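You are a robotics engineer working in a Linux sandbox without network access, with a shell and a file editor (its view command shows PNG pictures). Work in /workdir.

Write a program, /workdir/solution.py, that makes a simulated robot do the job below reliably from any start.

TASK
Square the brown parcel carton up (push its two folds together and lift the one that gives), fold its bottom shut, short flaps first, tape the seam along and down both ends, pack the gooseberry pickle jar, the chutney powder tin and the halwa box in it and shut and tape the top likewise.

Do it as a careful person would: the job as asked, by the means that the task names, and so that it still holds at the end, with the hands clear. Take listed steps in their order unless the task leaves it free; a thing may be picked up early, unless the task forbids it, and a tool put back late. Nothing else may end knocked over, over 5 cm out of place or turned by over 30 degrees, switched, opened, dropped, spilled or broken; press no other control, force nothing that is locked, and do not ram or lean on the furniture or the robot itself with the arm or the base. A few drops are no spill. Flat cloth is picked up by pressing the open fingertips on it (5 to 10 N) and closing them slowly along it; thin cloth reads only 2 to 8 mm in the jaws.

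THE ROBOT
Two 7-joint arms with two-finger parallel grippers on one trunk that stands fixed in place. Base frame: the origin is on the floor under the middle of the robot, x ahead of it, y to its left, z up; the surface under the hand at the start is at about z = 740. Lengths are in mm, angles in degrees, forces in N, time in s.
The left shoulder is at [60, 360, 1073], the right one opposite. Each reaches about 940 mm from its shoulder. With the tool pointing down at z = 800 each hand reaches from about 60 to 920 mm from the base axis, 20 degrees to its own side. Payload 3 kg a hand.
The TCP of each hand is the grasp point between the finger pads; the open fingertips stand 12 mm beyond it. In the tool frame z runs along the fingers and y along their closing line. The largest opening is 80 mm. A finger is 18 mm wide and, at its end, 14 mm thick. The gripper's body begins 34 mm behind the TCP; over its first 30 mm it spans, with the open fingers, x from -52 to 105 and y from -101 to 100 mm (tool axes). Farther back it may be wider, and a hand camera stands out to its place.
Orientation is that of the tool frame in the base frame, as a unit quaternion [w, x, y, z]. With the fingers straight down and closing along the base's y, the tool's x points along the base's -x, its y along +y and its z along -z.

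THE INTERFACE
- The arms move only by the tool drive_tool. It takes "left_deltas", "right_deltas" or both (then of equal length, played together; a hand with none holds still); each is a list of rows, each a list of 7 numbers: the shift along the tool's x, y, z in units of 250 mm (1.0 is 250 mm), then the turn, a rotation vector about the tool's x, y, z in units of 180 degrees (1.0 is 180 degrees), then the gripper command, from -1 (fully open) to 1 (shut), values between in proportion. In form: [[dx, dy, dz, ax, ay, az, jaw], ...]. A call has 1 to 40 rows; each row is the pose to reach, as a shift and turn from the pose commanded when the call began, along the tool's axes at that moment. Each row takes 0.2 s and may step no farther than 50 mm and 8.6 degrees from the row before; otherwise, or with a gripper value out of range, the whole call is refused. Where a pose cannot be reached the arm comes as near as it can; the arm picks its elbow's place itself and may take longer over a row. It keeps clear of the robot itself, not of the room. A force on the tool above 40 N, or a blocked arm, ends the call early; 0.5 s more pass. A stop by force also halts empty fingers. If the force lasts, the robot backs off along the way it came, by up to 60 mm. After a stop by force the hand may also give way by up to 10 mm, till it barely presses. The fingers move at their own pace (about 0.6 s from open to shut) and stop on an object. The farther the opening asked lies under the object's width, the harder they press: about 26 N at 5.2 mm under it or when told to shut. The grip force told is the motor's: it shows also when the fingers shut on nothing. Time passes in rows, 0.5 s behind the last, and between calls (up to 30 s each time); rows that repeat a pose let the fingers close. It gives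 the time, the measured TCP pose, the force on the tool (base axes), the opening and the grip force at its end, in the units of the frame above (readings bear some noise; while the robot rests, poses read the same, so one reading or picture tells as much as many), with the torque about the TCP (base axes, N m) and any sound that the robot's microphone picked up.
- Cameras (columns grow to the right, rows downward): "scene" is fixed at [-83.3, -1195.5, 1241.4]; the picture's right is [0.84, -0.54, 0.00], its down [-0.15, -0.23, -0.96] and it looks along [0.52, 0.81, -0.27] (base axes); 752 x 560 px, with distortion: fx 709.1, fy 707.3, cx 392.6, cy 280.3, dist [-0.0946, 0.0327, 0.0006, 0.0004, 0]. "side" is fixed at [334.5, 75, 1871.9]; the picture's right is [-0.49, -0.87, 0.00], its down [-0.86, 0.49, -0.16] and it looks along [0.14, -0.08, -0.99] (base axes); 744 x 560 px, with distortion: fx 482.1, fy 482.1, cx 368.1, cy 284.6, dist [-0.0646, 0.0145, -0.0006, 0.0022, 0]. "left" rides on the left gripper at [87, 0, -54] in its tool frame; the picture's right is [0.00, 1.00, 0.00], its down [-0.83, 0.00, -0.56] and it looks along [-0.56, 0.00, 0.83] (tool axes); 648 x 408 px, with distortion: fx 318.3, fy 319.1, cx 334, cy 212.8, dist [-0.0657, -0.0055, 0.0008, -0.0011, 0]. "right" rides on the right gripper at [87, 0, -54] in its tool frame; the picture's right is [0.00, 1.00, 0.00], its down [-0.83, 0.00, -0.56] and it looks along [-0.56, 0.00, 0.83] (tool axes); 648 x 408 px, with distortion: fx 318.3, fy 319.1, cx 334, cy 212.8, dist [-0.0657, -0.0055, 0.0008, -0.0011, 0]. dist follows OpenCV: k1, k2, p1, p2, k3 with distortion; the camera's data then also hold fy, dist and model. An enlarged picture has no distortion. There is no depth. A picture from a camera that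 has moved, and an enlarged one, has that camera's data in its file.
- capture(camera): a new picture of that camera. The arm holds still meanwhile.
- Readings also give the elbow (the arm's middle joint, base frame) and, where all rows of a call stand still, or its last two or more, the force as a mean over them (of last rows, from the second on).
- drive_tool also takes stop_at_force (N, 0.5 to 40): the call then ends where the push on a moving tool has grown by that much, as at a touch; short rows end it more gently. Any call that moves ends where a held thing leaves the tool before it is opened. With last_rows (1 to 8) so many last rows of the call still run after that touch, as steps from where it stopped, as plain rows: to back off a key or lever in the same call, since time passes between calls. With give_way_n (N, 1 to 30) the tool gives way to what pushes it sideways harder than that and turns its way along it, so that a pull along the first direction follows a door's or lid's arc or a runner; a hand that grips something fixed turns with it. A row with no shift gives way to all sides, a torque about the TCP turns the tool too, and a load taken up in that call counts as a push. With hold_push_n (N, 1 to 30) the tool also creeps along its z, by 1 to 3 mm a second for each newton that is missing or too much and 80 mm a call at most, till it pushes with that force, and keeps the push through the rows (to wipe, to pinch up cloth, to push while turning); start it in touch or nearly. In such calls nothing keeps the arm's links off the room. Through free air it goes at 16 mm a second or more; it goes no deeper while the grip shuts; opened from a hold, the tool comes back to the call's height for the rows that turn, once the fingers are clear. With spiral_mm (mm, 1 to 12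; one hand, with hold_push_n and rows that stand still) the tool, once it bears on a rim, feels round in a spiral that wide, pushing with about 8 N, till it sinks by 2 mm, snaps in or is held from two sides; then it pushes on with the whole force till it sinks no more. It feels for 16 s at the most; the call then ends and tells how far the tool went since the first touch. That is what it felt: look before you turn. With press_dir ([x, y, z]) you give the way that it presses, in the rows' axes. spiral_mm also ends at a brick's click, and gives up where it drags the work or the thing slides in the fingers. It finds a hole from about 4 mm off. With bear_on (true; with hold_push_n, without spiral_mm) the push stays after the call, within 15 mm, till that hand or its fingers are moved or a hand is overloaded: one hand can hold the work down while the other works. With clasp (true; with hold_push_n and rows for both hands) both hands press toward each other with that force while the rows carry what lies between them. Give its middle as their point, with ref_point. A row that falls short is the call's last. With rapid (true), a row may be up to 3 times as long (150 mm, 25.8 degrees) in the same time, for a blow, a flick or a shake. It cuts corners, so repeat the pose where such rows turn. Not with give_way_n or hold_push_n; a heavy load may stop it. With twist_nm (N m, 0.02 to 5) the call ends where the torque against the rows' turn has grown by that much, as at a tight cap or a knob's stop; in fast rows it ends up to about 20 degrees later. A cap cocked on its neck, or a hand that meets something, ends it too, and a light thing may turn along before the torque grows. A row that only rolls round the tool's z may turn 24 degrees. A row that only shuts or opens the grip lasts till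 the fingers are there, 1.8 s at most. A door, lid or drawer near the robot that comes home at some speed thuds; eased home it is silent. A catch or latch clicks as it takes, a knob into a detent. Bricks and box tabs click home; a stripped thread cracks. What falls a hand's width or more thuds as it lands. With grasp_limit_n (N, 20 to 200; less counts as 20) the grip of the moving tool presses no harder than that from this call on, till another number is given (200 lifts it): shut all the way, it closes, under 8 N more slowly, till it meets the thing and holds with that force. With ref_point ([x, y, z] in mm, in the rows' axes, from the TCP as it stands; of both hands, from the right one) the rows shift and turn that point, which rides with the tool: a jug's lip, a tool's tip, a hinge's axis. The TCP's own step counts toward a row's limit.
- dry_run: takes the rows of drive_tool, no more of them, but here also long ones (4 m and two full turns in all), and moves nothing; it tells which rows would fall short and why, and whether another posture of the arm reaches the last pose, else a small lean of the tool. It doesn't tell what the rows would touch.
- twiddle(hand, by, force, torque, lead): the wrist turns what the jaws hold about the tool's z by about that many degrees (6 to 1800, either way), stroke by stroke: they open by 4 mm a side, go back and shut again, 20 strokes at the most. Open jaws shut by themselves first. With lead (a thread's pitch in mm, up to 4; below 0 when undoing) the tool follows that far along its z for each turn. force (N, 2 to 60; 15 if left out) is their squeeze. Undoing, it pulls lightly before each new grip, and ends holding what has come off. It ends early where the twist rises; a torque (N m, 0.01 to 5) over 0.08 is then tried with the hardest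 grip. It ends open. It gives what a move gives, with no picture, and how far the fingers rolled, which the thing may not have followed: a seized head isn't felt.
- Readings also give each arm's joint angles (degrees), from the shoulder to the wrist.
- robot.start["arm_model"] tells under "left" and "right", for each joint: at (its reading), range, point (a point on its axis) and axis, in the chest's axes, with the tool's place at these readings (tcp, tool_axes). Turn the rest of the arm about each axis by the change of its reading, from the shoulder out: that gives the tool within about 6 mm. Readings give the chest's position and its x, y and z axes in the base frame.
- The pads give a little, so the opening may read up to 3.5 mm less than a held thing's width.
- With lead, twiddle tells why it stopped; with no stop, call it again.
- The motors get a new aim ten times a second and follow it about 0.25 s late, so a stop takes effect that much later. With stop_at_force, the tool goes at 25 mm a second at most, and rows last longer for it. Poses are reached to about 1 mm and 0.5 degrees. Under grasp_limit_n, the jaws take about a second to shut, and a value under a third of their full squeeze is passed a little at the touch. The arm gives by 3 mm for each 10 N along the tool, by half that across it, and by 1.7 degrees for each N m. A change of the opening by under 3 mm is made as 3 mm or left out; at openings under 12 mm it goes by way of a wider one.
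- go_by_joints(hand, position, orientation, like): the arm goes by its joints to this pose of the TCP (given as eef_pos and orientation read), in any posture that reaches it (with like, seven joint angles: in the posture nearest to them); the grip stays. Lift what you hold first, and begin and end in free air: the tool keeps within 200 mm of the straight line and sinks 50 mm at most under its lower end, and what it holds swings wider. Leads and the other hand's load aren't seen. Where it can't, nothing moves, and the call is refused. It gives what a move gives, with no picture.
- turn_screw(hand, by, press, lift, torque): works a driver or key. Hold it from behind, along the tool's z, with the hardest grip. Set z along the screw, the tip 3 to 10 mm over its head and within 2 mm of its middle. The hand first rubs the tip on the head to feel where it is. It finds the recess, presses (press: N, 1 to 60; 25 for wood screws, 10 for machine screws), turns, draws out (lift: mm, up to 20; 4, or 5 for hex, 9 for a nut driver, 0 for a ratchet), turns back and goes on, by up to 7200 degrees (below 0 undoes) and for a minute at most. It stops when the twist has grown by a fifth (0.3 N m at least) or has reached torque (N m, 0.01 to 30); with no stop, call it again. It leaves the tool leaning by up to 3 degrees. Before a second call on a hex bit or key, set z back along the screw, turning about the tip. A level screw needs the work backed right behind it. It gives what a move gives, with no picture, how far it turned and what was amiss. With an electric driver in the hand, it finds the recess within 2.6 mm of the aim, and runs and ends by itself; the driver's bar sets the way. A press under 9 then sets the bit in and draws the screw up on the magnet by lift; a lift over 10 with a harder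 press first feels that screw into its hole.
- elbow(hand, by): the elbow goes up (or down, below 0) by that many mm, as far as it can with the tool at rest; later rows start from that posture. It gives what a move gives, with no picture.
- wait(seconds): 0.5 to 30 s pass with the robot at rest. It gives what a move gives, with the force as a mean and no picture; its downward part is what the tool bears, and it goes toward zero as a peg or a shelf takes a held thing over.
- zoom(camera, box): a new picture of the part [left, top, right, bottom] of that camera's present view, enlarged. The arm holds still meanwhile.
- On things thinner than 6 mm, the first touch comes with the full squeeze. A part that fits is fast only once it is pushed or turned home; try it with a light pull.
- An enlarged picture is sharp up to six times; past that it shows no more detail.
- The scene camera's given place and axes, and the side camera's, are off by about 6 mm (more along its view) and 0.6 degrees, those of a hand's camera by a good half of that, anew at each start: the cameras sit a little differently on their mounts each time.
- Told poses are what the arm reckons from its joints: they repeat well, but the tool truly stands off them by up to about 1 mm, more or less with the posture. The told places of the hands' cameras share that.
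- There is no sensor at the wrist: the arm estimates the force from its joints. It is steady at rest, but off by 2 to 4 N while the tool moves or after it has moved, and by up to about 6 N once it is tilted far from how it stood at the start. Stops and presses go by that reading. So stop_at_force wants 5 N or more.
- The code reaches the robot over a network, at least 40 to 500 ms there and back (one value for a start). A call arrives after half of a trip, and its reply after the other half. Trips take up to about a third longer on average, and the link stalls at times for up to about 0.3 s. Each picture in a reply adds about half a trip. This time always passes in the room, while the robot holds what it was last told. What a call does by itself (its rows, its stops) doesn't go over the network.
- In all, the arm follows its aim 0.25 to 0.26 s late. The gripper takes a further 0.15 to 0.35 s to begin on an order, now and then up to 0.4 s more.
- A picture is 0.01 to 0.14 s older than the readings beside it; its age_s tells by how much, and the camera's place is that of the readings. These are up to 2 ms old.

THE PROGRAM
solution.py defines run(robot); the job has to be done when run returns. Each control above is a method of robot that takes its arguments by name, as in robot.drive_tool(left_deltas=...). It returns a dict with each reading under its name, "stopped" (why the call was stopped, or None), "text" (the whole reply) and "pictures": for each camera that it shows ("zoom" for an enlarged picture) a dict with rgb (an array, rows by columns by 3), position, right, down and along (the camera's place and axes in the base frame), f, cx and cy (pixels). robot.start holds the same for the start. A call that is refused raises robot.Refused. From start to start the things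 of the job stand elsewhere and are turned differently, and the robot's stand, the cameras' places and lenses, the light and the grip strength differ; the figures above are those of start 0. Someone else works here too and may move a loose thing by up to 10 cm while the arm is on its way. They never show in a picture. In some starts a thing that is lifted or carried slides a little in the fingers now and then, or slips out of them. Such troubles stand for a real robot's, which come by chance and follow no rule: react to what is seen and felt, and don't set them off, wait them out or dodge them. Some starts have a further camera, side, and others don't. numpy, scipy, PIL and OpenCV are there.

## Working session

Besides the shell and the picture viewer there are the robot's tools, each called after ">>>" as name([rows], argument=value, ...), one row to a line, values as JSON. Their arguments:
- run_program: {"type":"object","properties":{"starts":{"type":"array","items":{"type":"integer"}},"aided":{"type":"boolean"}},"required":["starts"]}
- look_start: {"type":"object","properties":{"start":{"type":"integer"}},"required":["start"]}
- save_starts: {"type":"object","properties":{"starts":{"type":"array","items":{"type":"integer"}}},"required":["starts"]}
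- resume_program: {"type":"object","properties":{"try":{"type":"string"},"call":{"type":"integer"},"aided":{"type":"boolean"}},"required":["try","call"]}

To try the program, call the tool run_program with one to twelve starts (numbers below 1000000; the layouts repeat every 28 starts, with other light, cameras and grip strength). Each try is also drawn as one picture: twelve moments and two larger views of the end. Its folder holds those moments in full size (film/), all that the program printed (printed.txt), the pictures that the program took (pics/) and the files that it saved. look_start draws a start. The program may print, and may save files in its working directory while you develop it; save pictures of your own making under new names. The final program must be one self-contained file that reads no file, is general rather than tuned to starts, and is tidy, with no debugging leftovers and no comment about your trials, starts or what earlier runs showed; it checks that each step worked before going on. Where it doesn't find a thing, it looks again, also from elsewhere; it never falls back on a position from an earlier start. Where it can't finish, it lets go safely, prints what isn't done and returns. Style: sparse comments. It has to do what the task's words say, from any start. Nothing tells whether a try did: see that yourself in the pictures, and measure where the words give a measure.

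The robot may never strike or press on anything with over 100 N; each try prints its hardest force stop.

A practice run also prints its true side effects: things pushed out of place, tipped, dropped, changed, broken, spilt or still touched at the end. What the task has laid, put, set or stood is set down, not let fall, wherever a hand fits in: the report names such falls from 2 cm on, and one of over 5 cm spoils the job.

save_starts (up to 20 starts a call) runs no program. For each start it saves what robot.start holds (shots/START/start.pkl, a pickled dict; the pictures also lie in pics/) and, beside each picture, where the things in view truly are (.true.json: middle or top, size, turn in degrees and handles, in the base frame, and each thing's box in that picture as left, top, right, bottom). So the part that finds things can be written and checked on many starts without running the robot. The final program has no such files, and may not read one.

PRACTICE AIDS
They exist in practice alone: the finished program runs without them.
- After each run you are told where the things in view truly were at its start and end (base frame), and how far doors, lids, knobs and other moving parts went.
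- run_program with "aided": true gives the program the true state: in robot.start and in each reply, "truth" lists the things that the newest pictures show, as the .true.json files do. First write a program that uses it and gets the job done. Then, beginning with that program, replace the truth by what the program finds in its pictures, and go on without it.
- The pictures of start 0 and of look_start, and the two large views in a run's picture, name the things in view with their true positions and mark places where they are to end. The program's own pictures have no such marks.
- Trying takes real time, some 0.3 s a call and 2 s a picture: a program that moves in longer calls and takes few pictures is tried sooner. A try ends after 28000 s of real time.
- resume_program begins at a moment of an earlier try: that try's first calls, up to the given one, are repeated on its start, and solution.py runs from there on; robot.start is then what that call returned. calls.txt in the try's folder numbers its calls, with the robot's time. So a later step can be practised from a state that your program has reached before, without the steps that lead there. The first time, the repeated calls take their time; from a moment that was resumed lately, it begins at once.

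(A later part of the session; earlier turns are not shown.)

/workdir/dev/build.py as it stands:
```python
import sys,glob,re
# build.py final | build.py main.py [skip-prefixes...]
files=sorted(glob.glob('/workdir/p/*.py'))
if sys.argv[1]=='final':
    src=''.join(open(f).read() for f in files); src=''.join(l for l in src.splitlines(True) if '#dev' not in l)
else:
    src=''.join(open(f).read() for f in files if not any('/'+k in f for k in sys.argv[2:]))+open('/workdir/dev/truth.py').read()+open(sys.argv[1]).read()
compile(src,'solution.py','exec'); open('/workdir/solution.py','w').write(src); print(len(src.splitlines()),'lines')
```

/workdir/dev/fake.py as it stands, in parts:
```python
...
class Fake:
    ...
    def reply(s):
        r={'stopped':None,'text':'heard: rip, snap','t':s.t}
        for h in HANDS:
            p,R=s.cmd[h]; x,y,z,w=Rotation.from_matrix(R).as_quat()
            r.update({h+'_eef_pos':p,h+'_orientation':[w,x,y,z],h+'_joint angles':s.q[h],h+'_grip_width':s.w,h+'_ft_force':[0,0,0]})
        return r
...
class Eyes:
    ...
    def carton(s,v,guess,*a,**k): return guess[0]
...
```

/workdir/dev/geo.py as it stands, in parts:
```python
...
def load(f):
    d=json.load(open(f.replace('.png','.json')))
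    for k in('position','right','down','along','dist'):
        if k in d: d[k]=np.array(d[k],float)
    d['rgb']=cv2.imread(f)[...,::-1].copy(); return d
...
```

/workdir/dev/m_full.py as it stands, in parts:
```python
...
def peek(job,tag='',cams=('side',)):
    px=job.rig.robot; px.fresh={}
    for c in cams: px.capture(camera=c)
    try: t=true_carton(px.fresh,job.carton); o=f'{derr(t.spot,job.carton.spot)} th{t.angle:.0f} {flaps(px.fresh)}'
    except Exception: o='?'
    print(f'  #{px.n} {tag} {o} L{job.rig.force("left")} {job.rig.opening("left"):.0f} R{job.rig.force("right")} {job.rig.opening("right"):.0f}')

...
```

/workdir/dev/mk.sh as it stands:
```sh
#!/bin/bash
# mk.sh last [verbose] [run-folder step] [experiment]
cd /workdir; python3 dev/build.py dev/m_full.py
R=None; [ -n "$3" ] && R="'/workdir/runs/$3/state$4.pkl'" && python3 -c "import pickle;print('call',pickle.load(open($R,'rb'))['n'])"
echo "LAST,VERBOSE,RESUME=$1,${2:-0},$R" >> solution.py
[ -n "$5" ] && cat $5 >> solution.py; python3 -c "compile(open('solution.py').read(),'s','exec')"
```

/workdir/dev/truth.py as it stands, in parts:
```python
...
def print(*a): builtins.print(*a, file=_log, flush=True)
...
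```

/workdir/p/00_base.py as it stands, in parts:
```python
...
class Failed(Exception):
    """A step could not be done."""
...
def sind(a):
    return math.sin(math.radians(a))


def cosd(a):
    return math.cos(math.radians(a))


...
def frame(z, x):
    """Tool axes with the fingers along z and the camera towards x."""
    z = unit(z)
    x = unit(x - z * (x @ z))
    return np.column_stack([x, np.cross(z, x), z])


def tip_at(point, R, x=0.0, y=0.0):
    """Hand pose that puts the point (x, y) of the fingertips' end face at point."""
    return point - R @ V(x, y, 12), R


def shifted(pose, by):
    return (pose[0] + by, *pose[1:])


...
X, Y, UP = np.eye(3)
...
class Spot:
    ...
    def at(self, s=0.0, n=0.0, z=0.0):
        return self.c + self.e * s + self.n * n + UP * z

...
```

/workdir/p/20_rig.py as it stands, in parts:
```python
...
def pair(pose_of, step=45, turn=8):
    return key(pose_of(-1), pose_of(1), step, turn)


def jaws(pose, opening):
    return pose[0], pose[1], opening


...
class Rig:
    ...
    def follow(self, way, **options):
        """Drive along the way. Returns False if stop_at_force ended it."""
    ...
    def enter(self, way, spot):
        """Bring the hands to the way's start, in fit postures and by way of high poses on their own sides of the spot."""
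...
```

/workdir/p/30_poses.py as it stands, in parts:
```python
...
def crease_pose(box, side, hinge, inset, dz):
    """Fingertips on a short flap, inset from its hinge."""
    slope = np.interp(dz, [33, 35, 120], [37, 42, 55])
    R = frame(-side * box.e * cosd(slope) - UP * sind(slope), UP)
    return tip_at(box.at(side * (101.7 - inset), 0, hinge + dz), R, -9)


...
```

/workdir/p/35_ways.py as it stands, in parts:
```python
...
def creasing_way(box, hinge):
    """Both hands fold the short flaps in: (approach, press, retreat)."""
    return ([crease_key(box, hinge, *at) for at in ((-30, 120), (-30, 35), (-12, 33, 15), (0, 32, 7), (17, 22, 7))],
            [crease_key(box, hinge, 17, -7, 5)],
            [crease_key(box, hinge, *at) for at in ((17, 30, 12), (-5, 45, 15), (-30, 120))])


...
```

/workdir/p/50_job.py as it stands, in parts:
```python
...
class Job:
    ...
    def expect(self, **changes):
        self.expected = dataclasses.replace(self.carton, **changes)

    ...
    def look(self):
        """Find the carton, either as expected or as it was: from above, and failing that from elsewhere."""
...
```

```bash
cd /workdir; ls runs/092_start29/film; sed -n 66,76p runs/092_start29/calls.txt; cat > /tmp/x2.py <<'EOF'
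NOTES=0
def fold_short(self):
    approach, press, retreat = creasing_way(self.carton.spot, self.carton.hinge); rig=self.rig
    rig.enter(approach + press + retreat, self.carton.spot); peek(self,'enter',('scene',))
    for k in approach[1:]+press:
        rig.follow([k]); print(rig.reply['text'][:100]); peek(self,'k',('scene',))
    raise Failed('x')
Job.fold_short=fold_short
EOF
dev/mk.sh 4 0 092_start29 4 /tmp/x2.py
```

```text
00_78s.png
01_91s.png
02_103s.png
03_124s.png
04_138s.png
05_167s.png
06_202s.png
07_225s.png
08_251s.png
09_282s.png
10_335s.png
11_353s.png
66 159.9 s dry_run
67 167.2 s drive_tool
68 169.7 s drive_tool
69 171.5 s drive_tool
70 173.9 s drive_tool
71 174.0 s dry_run
72 180.4 s drive_tool
73 181.6 s wait
74 181.6 s capture
75 181.8 s capture
76 182.5 s dry_run
1858 lines
call 65
```

>>> resume_program(try="runs/092_start29", call=65, aided=true)

```text
start 29: the program ran to its end; ended at 175 s after 13 calls; force stops 0; side effects: parcel left bottom is still touched; parcel right bottom is still touched; picture: runs/093_start29/film.png
truly, at the start (base frame, mm): brown parcel carton middle [392.0, -189.0, 742.0], turned -93.0 degrees; gooseberry pickle jar middle [596.0, 6.0, 782.0], turned -1.0 degrees; brown parcel carton inside top [347.0, -187.0, 813.0], turned -93.0 degrees; chutney powder tin middle [597.0, 96.0, 783.0], turned -1.0 degrees; halwa box middle [598.0, 186.0, 778.0], turned -1.0 degrees; brown parcel carton back top flap middle [472.0, -332.0, 751.0], turned to 0.0 degrees (shut 90.0, open 0.0); brown parcel carton right top flap middle [466.0, -362.0, 744.0], turned to -0.0 degrees (shut 90.0, open 0.0); brown parcel carton back wall middle [385.0, -328.0, 751.0], turned to 178.0 degrees (shut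 90.0, open 0.0); brown parcel carton front top flap middle [478.0, -192.0, 742.0], turned to 0.0 degrees (shut 90.0, open 0.0); brown parcel carton right wall middle [384.0, -359.0, 744.0], turned to 2.0 degrees (shut 90.0, open 0.0); brown parcel carton left top flap middle [475.0, -162.0, 748.0], turned to 0.0 degrees (shut 90.0, open 0.0); food board middle [597.0, 96.0, 744.0], turned -1.0 degrees; brown parcel carton left wall middle [393.0, -158.0, 748.0], turned to 2.0 degrees (shut 90.0, open 0.0); brown parcel carton back bottom flap middle [299.0, -324.0, 751.0], turned to 0.0 degrees (shut 90.0, open 0.0); brown parcel carton right bottom flap middle [302.0, -355.0, 744.0], turned to -0.0 degrees (shut 90.0, open 0.0); blue tape gun middle [460.0, -538.0, 769.0], turned 10.0 degrees
truly, at the end (base frame, mm): brown parcel carton middle [420.0, -64.0, 861.0], turned -88.0 degrees; gooseberry pickle jar middle [596.0, 6.0, 782.0], turned -1.0 degrees; brown parcel carton inside top [492.0, -62.0, 906.0], turned -88.0 degrees; chutney powder tin middle [597.0, 96.0, 783.0], turned -1.0 degrees; halwa box middle [598.0, 186.0, 778.0], turned -1.0 degrees; brown parcel carton left bottom flap middle [466.0, -16.0, 944.0], turned to 1.6 degrees (shut 90.0, open 0.0); brown parcel carton left wall middle [467.0, -15.0, 861.0], turned to 40.0 degrees (shut 90.0, open 0.0); brown parcel carton right bottom flap middle [471.0, -217.0, 944.0], turned to 1.6 degrees (shut 90.0, open 0.0); brown parcel carton right wall middle [471.0, -218.0, 861.0], turned to 40.0 degrees (shut 90.0, open 0.0); brown parcel carton front bottom flap middle [419.0, -64.0, 948.0], turned to -1.4 degrees (shut 90.0, open 0.0); brown parcel carton back bottom flap middle [518.0, -168.0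, 948.0], turned to -1.4 degrees (shut 90.0, open 0.0); brown parcel carton back wall middle [517.0, -168.0, 861.0], turned to 140.0 degrees (shut 90.0, open 0.0); brown parcel carton left top flap middle [467.0, -15.0, 779.0], turned to 0.7 degrees (shut 90.0, open 0.0); brown parcel carton right top flap middle [471.0, -217.0, 779.0], turned to 0.1 degrees (shut 90.0, open 0.0); brown parcel carton front top flap middle [420.0, -64.0, 775.0], turned to -0.4 degrees (shut 90.0, open 0.0); brown parcel carton back top flap middle [518.0, -168.0, 775.0], turned to -0.4 degrees (shut 90.0, open 0.0)
truly, parts that move: brown parcel carton back top flap turns from 90 (shut) to 0 (open) degrees: 0 at the start, -0.5 to 0.6 on the way, -0.4 at the end; brown parcel carton right top flap turns from 90 (shut) to 0 (open) degrees: -0 at the start, -0 to 0.1 on the way, 0.1 at the end; brown parcel carton back wall turns from 90 (shut) to 0 (open) degrees: 178 at the start, 94 to 178 on the way, 140 at the end; brown parcel carton front top flap turns from 90 (shut) to 0 (open) degrees: 0 at the start, -0.5 to 1.4 on the way, -0.4 at the end; brown parcel carton right wall turns from 90 (shut) to 0 (open) degrees: 2 at the start, 2 to 86 on the way, 40 at the end; brown parcel carton left top flap turns from 90 (shut) to 0 (open) degrees: 0 at the start, 0 to 0.7 on the way, 0.7 at the end; brown parcel carton left wall turns from 90 (shut) to 0 (open) degrees: 2 at the start, 2 to 86 on the way, 40 at the end; brown parcel carton back bottom flap turns from 90 (shut) to 0 (open) degrees: 0 at the start, -5.5 to 0.4 on the way, -1.4 at the end
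```

```bash
cd /workdir; cat runs/093_start29/log.txt | cut -c1-200 | head -24; python3 - <<'EOF'
import pickle,numpy as np,cv2
sh=pickle.load(open('/workdir/runs/093_start29/shots2.pkl','rb'))
im=[cv2.resize(s['pic']['rgb'][130:400,130:450],None,fx=1.6,fy=1.6,interpolation=cv2.INTER_CUBIC) for s in sh[:6]]
cv2.imwrite('view/a.png',np.vstack([np.hstack(im[:3]),np.hstack(im[3:])])[...,::-1])
EOF
```

```text
== 4 fold the short bottom flaps #65 t0 real0
  #68 enter (-0.4,0.1,-0.0) th66 bb=0 bt=0 fb=0 ft=1 lb=0 lt=0 rb=-0 rt=0 L[ 0.2  1.3 -1. ] 0 R[-0.2 -0.7  0.1] 0
t: 168.9
left_eef_pos: [533.9, 5.9, 957.0]
left_orientation: [-0.358, -0.445, 0.797, -0.198]
left_ft
  #70 k (-0.4,0.1,-0.0) th66 bb=0 bt=0 fb=0 ft=1 lb=0 lt=0 rb=-0 rt=0 L[0.8 2.6 1.3] 0 R[0.5 1.2 0.3] 0
t: 170.1
left_eef_pos: [524.9, -8.1, 954.9]
left_orientation: [-0.391, -0.435, 0.781, -0.218]
left_f
  #72 k (0.7,0.4,-0.9) th74 bb=0 bt=1 fb=0 ft=1 lb=5 lt=0 rb=5 rt=0 L[1.4 4.4 0.6] 0 R[ 0.1 -2.1  0.6] 0
t: 171.4
left_eef_pos: [518.8, -17.8, 953.9]
left_orientation: [-0.391, -0.435, 0.781, -0.218]
left_
  #74 k (1.3,2.1,21.8) th66 bb=-0 bt=1 fb=0 ft=1 lb=4 lt=1 rb=6 rt=0 L[2.4 3.8 0.7] 0 R[-0.5 -3.   1. ] 0
t: 172.8
left_eef_pos: [511.8, -30.2, 947.8]
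left_orientation: [-0.393, -0.434, 0.78, -0.219]
left_f
  #76 k (0.7,9.3,27.8) th52 bb=-6 bt=-0 fb=-6 ft=-0 lb=14 lt=1 rb=12 rt=0 L[ 2.1 10.3  9.8] 0 R[-1.1 -6.2  6.3] 0
t: 174.9
left_eef_pos: [509.5, -32.8, 914.6]
```

View /workdir/view/a.png

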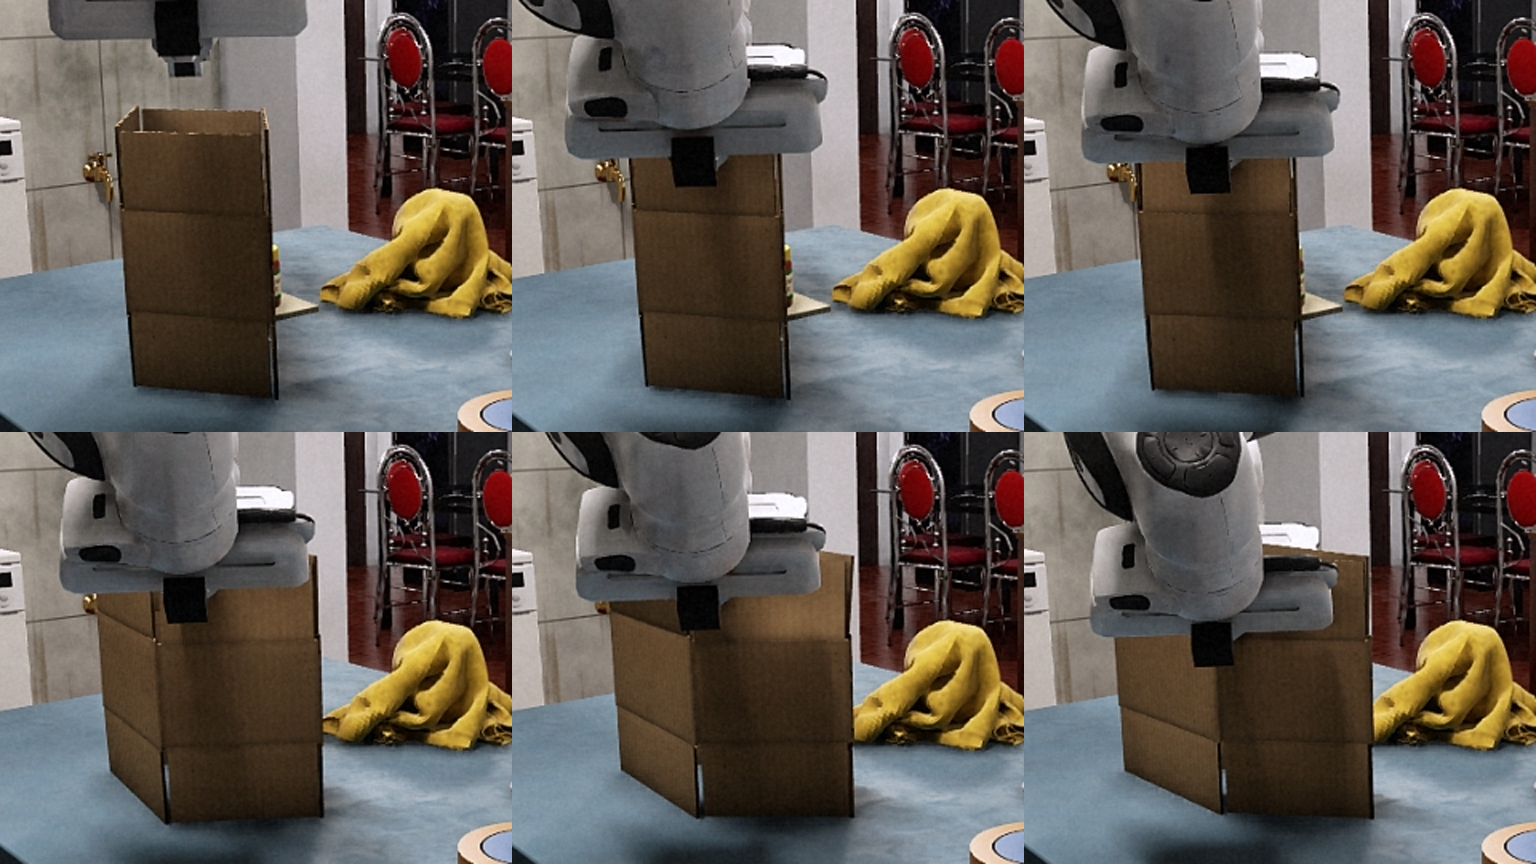

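```bash
cd /workdir; cat > /tmp/x2.py <<'EOF'
NOTES=0
def crease_key(box, hinge, inset, dz, step=45):
    return pair(lambda side: jaws(shifted(crease_pose(box, side, hinge, inset, dz),box.n*side*44), 64), step)
def fold_short(self):
    approach, press, retreat = creasing_way(self.carton.spot, self.carton.hinge); rig=self.rig; box=self.carton.spot
    rig.enter(approach + press + retreat, self.carton.spot); peek(self,'enter',('scene',))
    for k in approach[1:]:
        rig.follow([k]); peek(self,'k',('scene',))
    for dz in (12,4,-2,-7):
        rig.follow([crease_key(box,168,17,dz,3)]); peek(self,f'dz{dz}',('scene',))
    rig.follow(retreat); self.expect(angle=90, short=55); self.look()
    raise Failed('x')
Job.fold_short=fold_short
EOF
dev/mk.sh 4 0 092_start29 4 /tmp/x2.py
```

```text
1858 lines
call 65
```

>>> resume_program(try="runs/092_start29", call=65, aided=true)

```text
start 29: the program ran to its end; ended at 315 s after 123 calls; force stops 5, the hardest at 44 N; side effects: none; picture: runs/094_start29/film.png
truly, at the start (base frame, mm): brown parcel carton middle [392.0, -189.0, 742.0], turned -93.0 degrees; gooseberry pickle jar middle [596.0, 6.0, 782.0], turned -1.0 degrees; brown parcel carton inside top [347.0, -187.0, 813.0], turned -93.0 degrees; chutney powder tin middle [597.0, 96.0, 783.0], turned -1.0 degrees; halwa box middle [598.0, 186.0, 778.0], turned -1.0 degrees; brown parcel carton back top flap middle [472.0, -332.0, 751.0], turned to 0.0 degrees (shut 90.0, open 0.0); brown parcel carton right top flap middle [466.0, -362.0, 744.0], turned to -0.0 degrees (shut 90.0, open 0.0); brown parcel carton back wall middle [385.0, -328.0, 751.0], turned to 178.0 degrees (shut 90.0, open 0.0); brown parcel carton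 front top flap middle [478.0, -192.0, 742.0], turned to 0.0 degrees (shut 90.0, open 0.0); brown parcel carton right wall middle [384.0, -359.0, 744.0], turned to 2.0 degrees (shut 90.0, open 0.0); brown parcel carton left top flap middle [475.0, -162.0, 748.0], turned to 0.0 degrees (shut 90.0, open 0.0); food board middle [597.0, 96.0, 744.0], turned -1.0 degrees; brown parcel carton left wall middle [393.0, -158.0, 748.0], turned to 2.0 degrees (shut 90.0, open 0.0); brown parcel carton back bottom flap middle [299.0, -324.0, 751.0], turned to 0.0 degrees (shut 90.0, open 0.0); brown parcel carton right bottom flap middle [302.0, -355.0, 744.0], turned to -0.0 degrees (shut 90.0, open 0.0); blue tape gun middle [460.0, -538.0, 769.0], turned 10.0 degrees
truly, at the end (base frame, mm): brown parcel carton middle [416.0, -61.0, 861.0], turned -130.0 degrees; gooseberry pickle jar middle [596.0, 6.0, 782.0], turned -1.0 degrees; brown parcel carton inside top [470.0, -107.0, 906.0], turned -130.0 degrees; chutney powder tin middle [597.0, 96.0, 783.0], turned -1.0 degrees; halwa box middle [598.0, 186.0, 778.0], turned -1.0 degrees; brown parcel carton front bottom flap middle [415.0, -60.0, 948.0], turned to -1.2 degrees (shut 90.0, open 0.0); brown parcel carton right bottom flap middle [414.0, -175.0, 937.0], turned to 36.8 degrees (shut 90.0, open 0.0); brown parcel carton back bottom flap middle [515.0, -166.0, 948.0], turned to -1.5 degrees (shut 90.0, open 0.0); brown parcel carton left bottom flap middle [516.0, -50.0, 937.0], turned to 35.2 degrees (shut 90.0, open 0.0); brown parcel carton right wall middle [399.0, -190.0, 861.0], turned to 83.6 degrees (shut 90.0, open 0.0); brown parcel carton left wall middle [531.0, -36.0, 861.0], turned to 83.6 degrees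 (shut 90.0, open 0.0); brown parcel carton back wall middle [514.0, -165.0, 861.0], turned to 96.4 degrees (shut 90.0, open 0.0)
truly, parts that move: brown parcel carton back top flap turns from 90 (shut) to 0 (open) degrees: 0 at the start, -0.1 to 1.2 on the way, 0.7 at the end; brown parcel carton right top flap turns from 90 (shut) to 0 (open) degrees: -0 at the start, -0 to 0.1 on the way, 0.1 at the end; brown parcel carton back wall turns from 90 (shut) to 0 (open) degrees: 178 at the start, 93.7 to 178 on the way, 96.4 at the end; brown parcel carton front top flap turns from 90 (shut) to 0 (open) degrees: 0 at the start, -0.8 to 1.4 on the way, -0.6 at the end; brown parcel carton right wall turns from 90 (shut) to 0 (open) degrees: 2 at the start, 2 to 86.3 on the way, 83.6 at the end; brown parcel carton left top flap turns from 90 (shut) to 0 (open) degrees: 0 at the start, 0 to 1.5 on the way, 1.5 at the end; brown parcel carton left wall turns from 90 (shut) to 0 (open) degrees: 2 at the start, 2 to 86.3 on the way, 83.6 at the end; brown parcel carton back bottom flap turns from 90 (shut) to 0 (open) degrees: 0 at the start, -8.4 to 0.4 on the way, -1.5 at the end
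```

```bash
cd /workdir; cat runs/094_start29/log.txt | cut -c1-200 | head -24
```

```text
== 4 fold the short bottom flaps #65 t0 real0
  #68 enter (-0.4,0.1,-0.0) th66 bb=0 bt=0 fb=0 ft=1 lb=0 lt=0 rb=-0 rt=0 L[0.2 2.3 1.1] 64 R[ 0.7 -0.9 -0.7] 64
  #70 k (-0.4,0.1,-0.0) th66 bb=0 bt=0 fb=0 ft=1 lb=0 lt=0 rb=-0 rt=0 L[ 0.1  1.5 -0.1] 64 R[ 0.9 -0.3  0.9] 64
  #72 k (0.7,-1.2,4.2) th66 bb=0 bt=0 fb=0 ft=1 lb=3 lt=0 rb=2 rt=0 L[0.8 4.6 1. ] 64 R[ 1.4 -1.1  0.8] 64
  #74 k (-0.9,-0.6,2.6) th72 bb=-2 bt=0 fb=-1 ft=1 lb=12 lt=0 rb=13 rt=0 L[3.9 9.2 1.8] 65 R[-2.4 -7.4  1.2] 65
  #76 k (-0.2,-0.4,0.9) th82 bb=-3 bt=0 fb=-3 ft=1 lb=35 lt=0 rb=36 rt=0 L[ 3.3 11.6  7.7] 65 R[-2.2 -8.3  8.2] 65
  #78 dz12 (-0.4,-0.1,0.8) th82 bb=-4 bt=1 fb=-3 ft=1 lb=38 lt=0 rb=41 rt=0 L[ 1.   9.7 20.5] 65 R[-0.2 -8.7 24.7] 65
  #80 dz4 (-0.4,0.4,0.7) th82 bb=-6 bt=1 fb=-4 ft=0 lb=42 lt=0 rb=49 rt=0 L[-0.8 12.9 31.5] 66 R[ 1.8 -7.7 35.4] 65
   #81 t176 drive  2 L[2.4 5.4 5.8] 65 R[-1.4 -4.8  8.7] 64  stopped in row 2 (right hand): the force on the tool passed its limit at 41 N (the reading
Interrupted: stopped in row 2 (right hand): the force on the tool passed its limit at 41 N (the readings are from after the stop); the commanded pose is now the measured one
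  #88 fit (455.5,-120.4,236.7) th72 up s-21 l-5 q0.56 from(-14.0,-0.3,1.2) err(15.8,0.2,-0.0) true th84 up bb=-1 fb=-1 lb=19 rb=23
  #88 fit (464.0,-107.3,236.7) th83 up s22 l-2 q0.94 from(1.6,-0.2,17.3) err(0.2,0.1,-0.1) true th84 up bb=-1 fb=-1 lb=19 rb=23
  #91 enter (-0.2,-0.0,0.1) th84 bb=-1 bt=1 fb=-1 ft=1 lb=19 lt=2 rb=23 rt=0 L[0.5 2.2 1.5] 64 R[ 0.6 -1.5 -0.7] 64
  #93 k (-0.2,-0.0,0.1) th84 bb=-1 bt=1 fb=-1 ft=1 lb=19 lt=2 rb=23 rt=0 L[-0.9  2.   1.4] 64 R[1.6 0.2 0.9] 64
  #95 k (-0.2,-0.0,0.1) th84 bb=-1 bt=1 fb=-1 ft=1 lb=19 lt=2 rb=23 rt=0 L[0.6 1.9 0.4] 64 R[ 1.1 -0.9  0.3] 64
  #97 k (-0.2,-0.0,0.1) th84 bb=-1 bt=1 fb=-1 ft=1 lb=19 lt=2 rb=23 rt=0 L[1.2 3.2 0.3] 64 R[ 0.6 -0.8  0.5] 64
  #99 k (1.1,-0.5,-0.0) th83 bb=-2 bt=1 fb=-2 ft=1 lb=37 lt=2 rb=41 rt=0 L[-0.2  6.9  5.7] 63 R[-1.2 -6.2  4.1] 64
  #101 dz12 (1.1,-0.5,-0.0) th83 bb=-4 bt=1 fb=-3 ft=1 lb=42 lt=2 rb=51 rt=0 L[ 0.2  5.3 14.1] 64 R[ 0.1 -3.1 15.2] 64
  #103 dz4 (1.1,-0.5,-0.0) th83 bb=-7 bt=1 fb=-4 ft=1 lb=51 lt=2 rb=60 rt=0 L[-0.7  6.2 24.3] 64 R[ 1.1 -2.9 25.5] 64
  #105 dz-2 (1.1,-0.1,0.0) th83 bb=-8 bt=1 fb=-6 ft=0 lb=56 lt=2 rb=64 rt=0 L[-2.5  7.6 34.5] 64 R[ 3.2 -2.7 36.9] 64
   #106 t209 drive  2 L[2.1 4.8 6.8] 64 R[-2.1 -2.7  7.5] 64  stopped in row 2 (right hand): the force on the tool passed its limit at 44 N (the reading
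Interrupted: stopped in row 2 (right hand): the force on the tool passed its limit at 44 N (the readings are from after the stop); the commanded pose is now the measured one
  #113 fit (463.9,-108.6,235.2) th83 up s31 l-2 q0.95 from(-1.1,-0.7,1.4) err(0.4,0.2,-0.1) true th84 up bb=-2 fb=-1 lb=27 rb=32
  #116 enter (-0.4,-0.2,0.1) th84 bb=-2 bt=-0 fb=-1 ft=1 lb=27 lt=2 rb=32 rt=0 L[ 0.8  2.3 -0.1] 64 R[-0.7  0.   0.7] 64
```

```bash
cd /workdir; cat > /tmp/x2.py <<'EOF'
NOTES=0
def crease_pose(box, side, hinge, inset, dz):
    slope = np.interp(dz, [30, 120], [37, 55])
    R = frame(-side * box.e * cosd(slope) - UP * sind(slope), UP)
    return tip_at(box.at(side * (101.7 - inset), 0, hinge + dz), R, -9)
def crease_key(box, hinge, inset, dz, step=45):
    return pair(lambda side: jaws(shifted(crease_pose(box, side, hinge, inset, dz),box.n*side*44), 64), step)
def creasing_way(box, hinge):
    return ([crease_key(box, hinge, *at) for at in ((-32, 120), (-32, 12), (-12, 12, 10), (-2, 12, 6), (8, 12, 6), (17, 12, 6))],
            [crease_key(box, hinge, 17, -7, 5)],
            [crease_key(box, hinge, *at) for at in ((17, 20, 12), (-5, 45, 15), (-30, 120))])
def fold_short(self):
    approach, press, retreat = creasing_way(self.carton.spot, self.carton.hinge); rig=self.rig; box=self.carton.spot
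    rig.enter(approach + press + retreat, self.carton.spot); peek(self,'enter',('scene',))
    for k in approach[1:]:
        rig.follow([k]); peek(self,'k',('scene',))
    for dz in (4,-2,-7):
        rig.follow([crease_key(box,168,17,dz,3)]); peek(self,f'dz{dz}',('scene',))
    rig.follow(retreat); self.expect(angle=90, short=55); self.look()
    raise Failed('x')
Job.fold_short=fold_short
TRIES=1
EOF
dev/mk.sh 4 0 092_start29 4 /tmp/x2.py
```

```text
1858 lines
call 65
```

>>> resume_program(try="runs/092_start29", call=65, aided=true)

```text
start 29: the program ran to its end; ended at 188 s after 25 calls; force stops 1, the hardest at 45 N; side effects: none; picture: runs/095_start29/film.png
truly, at the start (base frame, mm): brown parcel carton middle [392.0, -189.0, 742.0], turned -93.0 degrees; gooseberry pickle jar middle [596.0, 6.0, 782.0], turned -1.0 degrees; brown parcel carton inside top [347.0, -187.0, 813.0], turned -93.0 degrees; chutney powder tin middle [597.0, 96.0, 783.0], turned -1.0 degrees; halwa box middle [598.0, 186.0, 778.0], turned -1.0 degrees; brown parcel carton back top flap middle [472.0, -332.0, 751.0], turned to 0.0 degrees (shut 90.0, open 0.0); brown parcel carton right top flap middle [466.0, -362.0, 744.0], turned to -0.0 degrees (shut 90.0, open 0.0); brown parcel carton back wall middle [385.0, -328.0, 751.0], turned to 178.0 degrees (shut 90.0, open 0.0); brown parcel carton front top flap middle [478.0, -192.0, 742.0], turned to 0.0 degrees (shut 90.0, open 0.0); brown parcel carton right wall middle [384.0, -359.0, 744.0], turned to 2.0 degrees (shut 90.0, open 0.0); brown parcel carton left top flap middle [475.0, -162.0, 748.0], turned to 0.0 degrees (shut 90.0, open 0.0); food board middle [597.0, 96.0, 744.0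], turned -1.0 degrees; brown parcel carton left wall middle [393.0, -158.0, 748.0], turned to 2.0 degrees (shut 90.0, open 0.0); brown parcel carton back bottom flap middle [299.0, -324.0, 751.0], turned to 0.0 degrees (shut 90.0, open 0.0); brown parcel carton right bottom flap middle [302.0, -355.0, 744.0], turned to -0.0 degrees (shut 90.0, open 0.0); blue tape gun middle [460.0, -538.0, 769.0], turned 10.0 degrees
truly, at the end (base frame, mm): brown parcel carton middle [408.0, -65.0, 861.0], turned -124.0 degrees; gooseberry pickle jar middle [596.0, 6.0, 782.0], turned -1.0 degrees; brown parcel carton inside top [468.0, -105.0, 906.0], turned -124.0 degrees; chutney powder tin middle [597.0, 96.0, 783.0], turned -1.0 degrees; halwa box middle [598.0, 186.0, 778.0], turned -1.0 degrees; brown parcel carton right bottom flap middle [418.0, -183.0, 939.0], turned to 29.1 degrees (shut 90.0, open 0.0); brown parcel carton front bottom flap middle [408.0, -65.0, 948.0], turned to -0.9 degrees (shut 90.0, open 0.0); brown parcel carton left bottom flap middle [509.0, -39.0, 940.0], turned to 26.7 degrees (shut 90.0, open 0.0); brown parcel carton back bottom flap middle [519.0, -158.0, 948.0], turned to -1.0 degrees (shut 90.0, open 0.0); brown parcel carton right wall middle [407.0, -196.0, 861.0], turned to 83.4 degrees (shut 90.0, open 0.0); brown parcel carton left wall middle [520.0, -27.0, 861.0], turned to 83.4 degrees (shut 90.0, open 0.0); brown parcel carton back wall middle [518.0, -158.0, 861.0], turned to 96.6 degrees (shut 90.0, open 0.0); brown parcel carton right top flap middle [407.0, -196.0, 779.0], turned to 0.1 degrees (shut 90.0, open 0.0)
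truly, parts that move: brown parcel carton back top flap turns from 90 (shut) to 0 (open) degrees: 0 at the start, 0 to 1.9 on the way, 1.5 at the end; brown parcel carton right top flap turns from 90 (shut) to 0 (open) degrees: -0 at the start, -0 to 0.1 on the way, 0.1 at the end; brown parcel carton back wall turns from 90 (shut) to 0 (open) degrees: 178 at the start, 94.4 to 178 on the way, 96.6 at the end; brown parcel carton front top flap turns from 90 (shut) to 0 (open) degrees: 0 at the start, -1.4 to 1.4 on the way, -1.4 at the end; brown parcel carton right wall turns from 90 (shut) to 0 (open) degrees: 2 at the start, 2 to 85.6 on the way, 83.4 at the end; brown parcel carton left top flap turns from 90 (shut) to 0 (open) degrees: 0 at the start, 0 to 3.6 on the way, 1.3 at the end; brown parcel carton left wall turns from 90 (shut) to 0 (open) degrees: 2 at the start, 2 to 85.6 on the way, 83.4 at the end; brown parcel carton back bottom flap turns from 90 (shut) to 0 (open) degrees: 0 at the start, -2.4 to 0.4 on the way, -1 at the end
```

```bash
cd /workdir; cat runs/095_start29/log.txt | cut -c1-200 | head -16
```

```text
== 4 fold the short bottom flaps #65 t0 real0
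  #68 enter (-0.4,0.1,-0.0) th66 bb=0 bt=0 fb=0 ft=1 lb=0 lt=0 rb=-0 rt=0 L[0.  2.  1.2] 64 R[ 0.7 -0.9 -0.7] 64
  #70 k (-0.4,0.1,-0.0) th66 bb=0 bt=0 fb=0 ft=1 lb=0 lt=0 rb=-0 rt=0 L[-1.   2.3  0.3] 64 R[ 0.3 -0.9  1.3] 64
  #72 k (0.1,-0.7,4.2) th67 bb=0 bt=0 fb=0 ft=1 lb=3 lt=0 rb=3 rt=0 L[1.7 5.1 0.4] 65 R[ 0.3 -2.1  0.9] 64
  #74 k (-1.6,-0.5,3.3) th71 bb=-1 bt=0 fb=-1 ft=1 lb=11 lt=0 rb=11 rt=0 L[ 6.8 14.3  0.9] 66 R[ -4.9 -12.1   3.7] 66
  #76 k (-1.2,-0.1,1.4) th81 bb=-2 bt=1 fb=-2 ft=1 lb=30 lt=1 rb=31 rt=0 L[ 8.1 13.   3.6] 66 R[ -6.  -10.4   3.3] 65
  #78 k (-2.2,0.5,1.7) th85 bb=-0 bt=1 fb=-0 ft=1 lb=39 lt=3 rb=40 rt=0 L[ 9.2 18.4  2.9] 65 R[ -8.6 -17.9   2.5] 65
  #80 dz4 (-2.4,0.8,1.6) th86 bb=-1 bt=1 fb=-1 ft=1 lb=47 lt=4 rb=49 rt=0 L[ 4.5 18.1 18.1] 65 R[ -4.7 -16.4  21.1] 65
  #82 dz-2 (-2.2,0.9,1.7) th86 bb=-2 bt=1 fb=-2 ft=0 lb=56 lt=4 rb=60 rt=0 L[ 2.3 18.4 27.9] 65 R[ -1.8 -14.4  32.1] 65
   #83 t176 drive  2 L[2.2 8.4 8. ] 65 R[-1.3 -4.8 10.1] 64  stopped in row 2 (right hand): the force on the tool passed its limit at 45 N (the reading
Interrupted: stopped in row 2 (right hand): the force on the tool passed its limit at 45 N (the readings are from after the stop); the commanded pose is now the measured one
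  #90 fit (456.7,-120.4,235.8) th74 up s-19 l-4 q0.46 from(-13.4,-1.5,2.1) err(11.0,-0.3,-0.6) true th83 up bb=-1 fb=-1 lb=27 rb=29 rt=0
  #90 fit (462.1,-110.6,236.6) th82 up s28 l-1 q0.94 from(11.1,1.2,23.3) err(-0.2,-1.2,0.2) true th83 up bb=-1 fb=-1 lb=27 rb=29 rt=0
Traceback (most recent call last):
  File "solution.py", line 1822, in run
    print(f'== {i} {name} #{px.n} t{px.t:.0f} real{time.time()-t0:.0f}'); job.perform(step,test)
```

```bash
cd /workdir; for f in runs/08[1-8]*/log.txt; do awk -v F=$f '/^==/{s=$2} (s==4||s==13){ if(/as much/){n[s]++; l[s]=$0} if(/ fit /){g[s]=$0} } END{for(k in g) print F,k,"stops",n[k]+0, substr(l[k],index(l[k],"L["),50), substr(g[k],index(g[k],"true"),60)}' $f; done
```

```text
runs/084_start21/log.txt 13 stops 0  true th87 up bt=-55 ft=-55 lt=-0 rt=0
runs/086_start1/log.txt 4 stops 0  true th68 up bb=-4 fb=0 lb=0 rb=-0
runs/086_start12/log.txt 4 stops 1 L[2.2 3.1 2.7] 0 R[-2.2 -4.1  5.1] 0  stopped in r true th86 up bb=-6 fb=-1 lb=58 rb=56
runs/086_start26/log.txt 4 stops 1 L[3.5 0.7 4.6] 0 R[-0.7 -0.5  6. ] 0  stopped in r true th86 up bb=-5 fb=-2 lb=58 rb=56
runs/088_start29/log.txt 4 stops 0  true th66 up bb=0 fb=0 lb=0 rb=-0
runs/088_start30/log.txt 4 stops 1 L[3.  3.8 4.4] 0 R[-3.1 -3.8  4.4] 0  stopped in r true th86 up bb=-5 fb=-1 lb=56 rb=55
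runs/088_start30/log.txt 13 stops 0  true th87 up bt=-55 ft=-54 lt=51 rt=55
runs/088_start36/log.txt 4 stops 1 L[1.3 6.6 4. ] 0 R[-1.  -3.9  6.3] 0  stopped in r true th86 up bb=-3 fb=-2 lb=53 rb=56
runs/088_start36/log.txt 13 stops 0  true th87 up bt=-56 ft=-55 lt=53 rt=53
runs/088_start47/log.txt 4 stops 1 L[1.4 3.2 2.8] 0 R[-1.2 -5.7  4.7] 0  stopped in r true th86 up bb=-6 fb=-2 lb=53 rb=55
runs/088_start47/log.txt 13 stops 2 L[-0.2 -2.4  4.6] 0 R[ 0.2 -2.4  5.9] 0  stopped i true th87 up bt=-55 ft=-54 lt=48 rt=47
```

```bash
cd /workdir; cat > /tmp/x2.py <<'EOF'
NOTES=0
def crease_pose(box, side, hinge, inset, dz, slope):
    R = frame(-side * box.e * cosd(slope) - UP * sind(slope), UP)
    return tip_at(box.at(side * (101.7 - inset), 0, hinge + dz), R, -9)
def crease_key(box, hinge, inset, dz, slope, step=45):
    return pair(lambda side: jaws(shifted(crease_pose(box, side, hinge, inset, dz, slope),box.n*side*44), 64), step)
def fold_short(self):
    rig=self.rig; box=self.carton.spot
    P=((-32,120,55),(-32,35,37),(-12,35,30,10),(0,35,22,6),(12,32,20,6),(24,26,18,6),(28,16,18,5),(28,6,18,4),(28,-4,18,4),(28,-11,18,3))
    way=[crease_key(box,168,*a) for a in P]; back=[crease_key(box,168,*a) for a in((24,30,20,12),(-5,45,30,15),(-30,120,55))]
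    rig.enter(way+back, self.carton.spot); peek(self,'enter',('scene',))
    for a,k in zip(P[1:],way[1:]):
        rig.follow([k]); peek(self,str(a),('scene',))
    rig.follow(back); self.expect(angle=90, short=55); self.look()
    raise Failed('x')
Job.fold_short=fold_short
TRIES=1
EOF
dev/mk.sh 4 0 092_start29 4 /tmp/x2.py
```

```text
1858 lines
call 65
```

>>> resume_program(try="runs/092_start29", call=65, aided=true)

```text
start 29: the program ran to its end; ended at 191 s after 27 calls; force stops 0; side effects: none; picture: runs/096_start29/film.png
truly, at the start (base frame, mm): brown parcel carton middle [392.0, -189.0, 742.0], turned -93.0 degrees; gooseberry pickle jar middle [596.0, 6.0, 782.0], turned -1.0 degrees; brown parcel carton inside top [347.0, -187.0, 813.0], turned -93.0 degrees; chutney powder tin middle [597.0, 96.0, 783.0], turned -1.0 degrees; halwa box middle [598.0, 186.0, 778.0], turned -1.0 degrees; brown parcel carton back top flap middle [472.0, -332.0, 751.0], turned to 0.0 degrees (shut 90.0, open 0.0); brown parcel carton right top flap middle [466.0, -362.0, 744.0], turned to -0.0 degrees (shut 90.0, open 0.0); brown parcel carton back wall middle [385.0, -328.0, 751.0], turned to 178.0 degrees (shut 90.0, open 0.0); brown parcel carton front top flap middle [478.0, -192.0, 742.0], turned to 0.0 degrees (shut 90.0, open 0.0); brown parcel carton right wall middle [384.0, -359.0, 744.0], turned to 2.0 degrees (shut 90.0, open 0.0); brown parcel carton left top flap middle [475.0, -162.0, 748.0], turned to 0.0 degrees (shut 90.0, open 0.0); food board middle [597.0, 96.0, 744.0], turned -1.0 degrees; brown parcel carton left wall middle [393.0, -158.0, 748.0], turned to 2.0 degrees (shut 90.0, open 0.0); brown parcel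 carton back bottom flap middle [299.0, -324.0, 751.0], turned to 0.0 degrees (shut 90.0, open 0.0); brown parcel carton right bottom flap middle [302.0, -355.0, 744.0], turned to -0.0 degrees (shut 90.0, open 0.0); blue tape gun middle [460.0, -538.0, 769.0], turned 10.0 degrees
truly, at the end (base frame, mm): brown parcel carton middle [403.0, -68.0, 861.0], turned -122.0 degrees; gooseberry pickle jar middle [596.0, 6.0, 782.0], turned -1.0 degrees; brown parcel carton inside top [464.0, -106.0, 906.0], turned -122.0 degrees; chutney powder tin middle [597.0, 96.0, 783.0], turned -1.0 degrees; halwa box middle [598.0, 186.0, 778.0], turned -1.0 degrees; brown parcel carton front bottom flap middle [402.0, -68.0, 948.0], turned to -1.5 degrees (shut 90.0, open 0.0); brown parcel carton right bottom flap middle [425.0, -171.0, 926.0], turned to 59.2 degrees (shut 90.0, open 0.0); brown parcel carton back bottom flap middle [521.0, -152.0, 948.0], turned to -1.1 degrees (shut 90.0, open 0.0); brown parcel carton left bottom flap middle [498.0, -47.0, 929.0], turned to 54.9 degrees (shut 90.0, open 0.0); brown parcel carton right wall middle [408.0, -196.0, 861.0], turned to 86.2 degrees (shut 90.0, open 0.0); brown parcel carton left wall middle [515.0, -23.0, 861.0], turned to 86.2 degrees (shut 90.0, open 0.0); brown parcel carton back wall middle [520.0, -151.0, 861.0], turned to 93.8 degrees (shut 90.0, open 0.0); brown parcel carton right top flap middle [408.0, -196.0, 779.0], turned to 0.1 degrees (shut 90.0, open 0.0)
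truly, parts that move: brown parcel carton back top flap turns from 90 (shut) to 0 (open) degrees: 0 at the start, 0 to 1.2 on the way, 1.1 at the end; brown parcel carton right top flap turns from 90 (shut) to 0 (open) degrees: -0 at the start, -0 to 0.1 on the way, 0.1 at the end; brown parcel carton back wall turns from 90 (shut) to 0 (open) degrees: 178 at the start, 92.8 to 178 on the way, 93.8 at the end; brown parcel carton front top flap turns from 90 (shut) to 0 (open) degrees: 0 at the start, 0 to 1.4 on the way, 0.8 at the end; brown parcel carton right wall turns from 90 (shut) to 0 (open) degrees: 2 at the start, 2 to 87.2 on the way, 86.2 at the end; brown parcel carton left top flap turns from 90 (shut) to 0 (open) degrees: 0 at the start, 0 to 1.2 on the way, 1.2 at the end; brown parcel carton left wall turns from 90 (shut) to 0 (open) degrees: 2 at the start, 2 to 87.2 on the way, 86.2 at the end; brown parcel carton back bottom flap turns from 90 (shut) to 0 (open) degrees: 0 at the start, -2.8 to 0.4 on the way, -1.1 at the end
```

```bash
cd /workdir; cat runs/096_start29/log.txt | cut -c1-200 | head -16
```

```text
== 4 fold the short bottom flaps #65 t0 real0
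  #68 enter (-0.4,0.1,-0.0) th66 bb=0 bt=0 fb=0 ft=1 lb=0 lt=0 rb=-0 rt=0 L[-0.3  2.4  0.3] 64 R[ 0.7 -0.3 -0.4] 64
  #70 (-32, 35, 37) (-0.4,0.1,-0.0) th66 bb=0 bt=0 fb=0 ft=1 lb=0 lt=0 rb=-0 rt=0 L[-0.2  2.2  0.5] 64 R[ 0.4 -0.2  1.5] 64
  #72 (-12, 35, 30, 10) (0.7,-0.9,4.3) th66 bb=0 bt=0 fb=0 ft=1 lb=1 lt=0 rb=0 rt=0 L[2.2 4.4 1.3] 64 R[ 0.9 -1.4  1.3] 64
  #74 (0, 35, 22, 6) (0.8,-1.4,3.1) th70 bb=-0 bt=0 fb=-0 ft=1 lb=9 lt=0 rb=9 rt=0 L[2.8 7.6 1.8] 65 R[-1.5 -5.2  3. ] 64
  #76 (12, 32, 20, 6) (0.2,-0.8,1.6) th77 bb=-2 bt=1 fb=-2 ft=1 lb=19 lt=0 rb=20 rt=0 L[ 5.6 12.   3.6] 65 R[-3.8 -8.5  5.3] 65
  #78 (24, 26, 18, 6) (-0.6,-0.6,1.2) th83 bb=-2 bt=1 fb=-2 ft=1 lb=38 lt=1 rb=38 rt=0 L[ 4.9 10.5  7.2] 66 R[-5.2 -9.8  8.1] 65
  #80 (28, 16, 18, 5) (-0.1,-0.4,0.8) th85 bb=-3 bt=1 fb=-3 ft=1 lb=54 lt=1 rb=56 rt=0 L[ 4.5  7.8 12. ] 66 R[-2.6 -4.8 15.5] 65
  #82 (28, 6, 18, 4) (0.8,-0.6,0.5) th87 bb=-2 bt=1 fb=-2 ft=1 lb=74 lt=1 rb=74 rt=0 L[ 1.9  4.9 10.3] 64 R[-1.6 -2.5 12. ] 64
  #84 (28, -4, 18, 4) (0.9,-0.3,0.2) th87 bb=-2 bt=1 fb=-2 ft=1 lb=99 lt=1 rb=96 rt=0 L[-0.3  2.   6.6] 64 R[0.6 1.  7.3] 64
  #86 (28, -11, 18, 3) (1.1,-0.1,0.4) th87 bb=-2 bt=1 fb=-2 ft=1 lb=106 lt=1 rb=106 rt=0 L[-1.3  2.7 14.3] 64 R[ 0.1 -0.2 14.7] 64
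  #92 fit (461.2,-109.6,238.2) th85 up s55 l-2 q0.97 from(-1.8,0.9,-0.3) err(0.1,0.1,-0.1) true th86 up bb=-1 fb=-2 lb=55 rb=59 rt=0
Traceback (most recent call last):
  File "solution.py", line 1822, in run
    print(f'== {i} {name} #{px.n} t{px.t:.0f} real{time.time()-t0:.0f}'); job.perform(step,test)
                                                                          ~~~~~~~~~~~^^^^^^^^^^^
```

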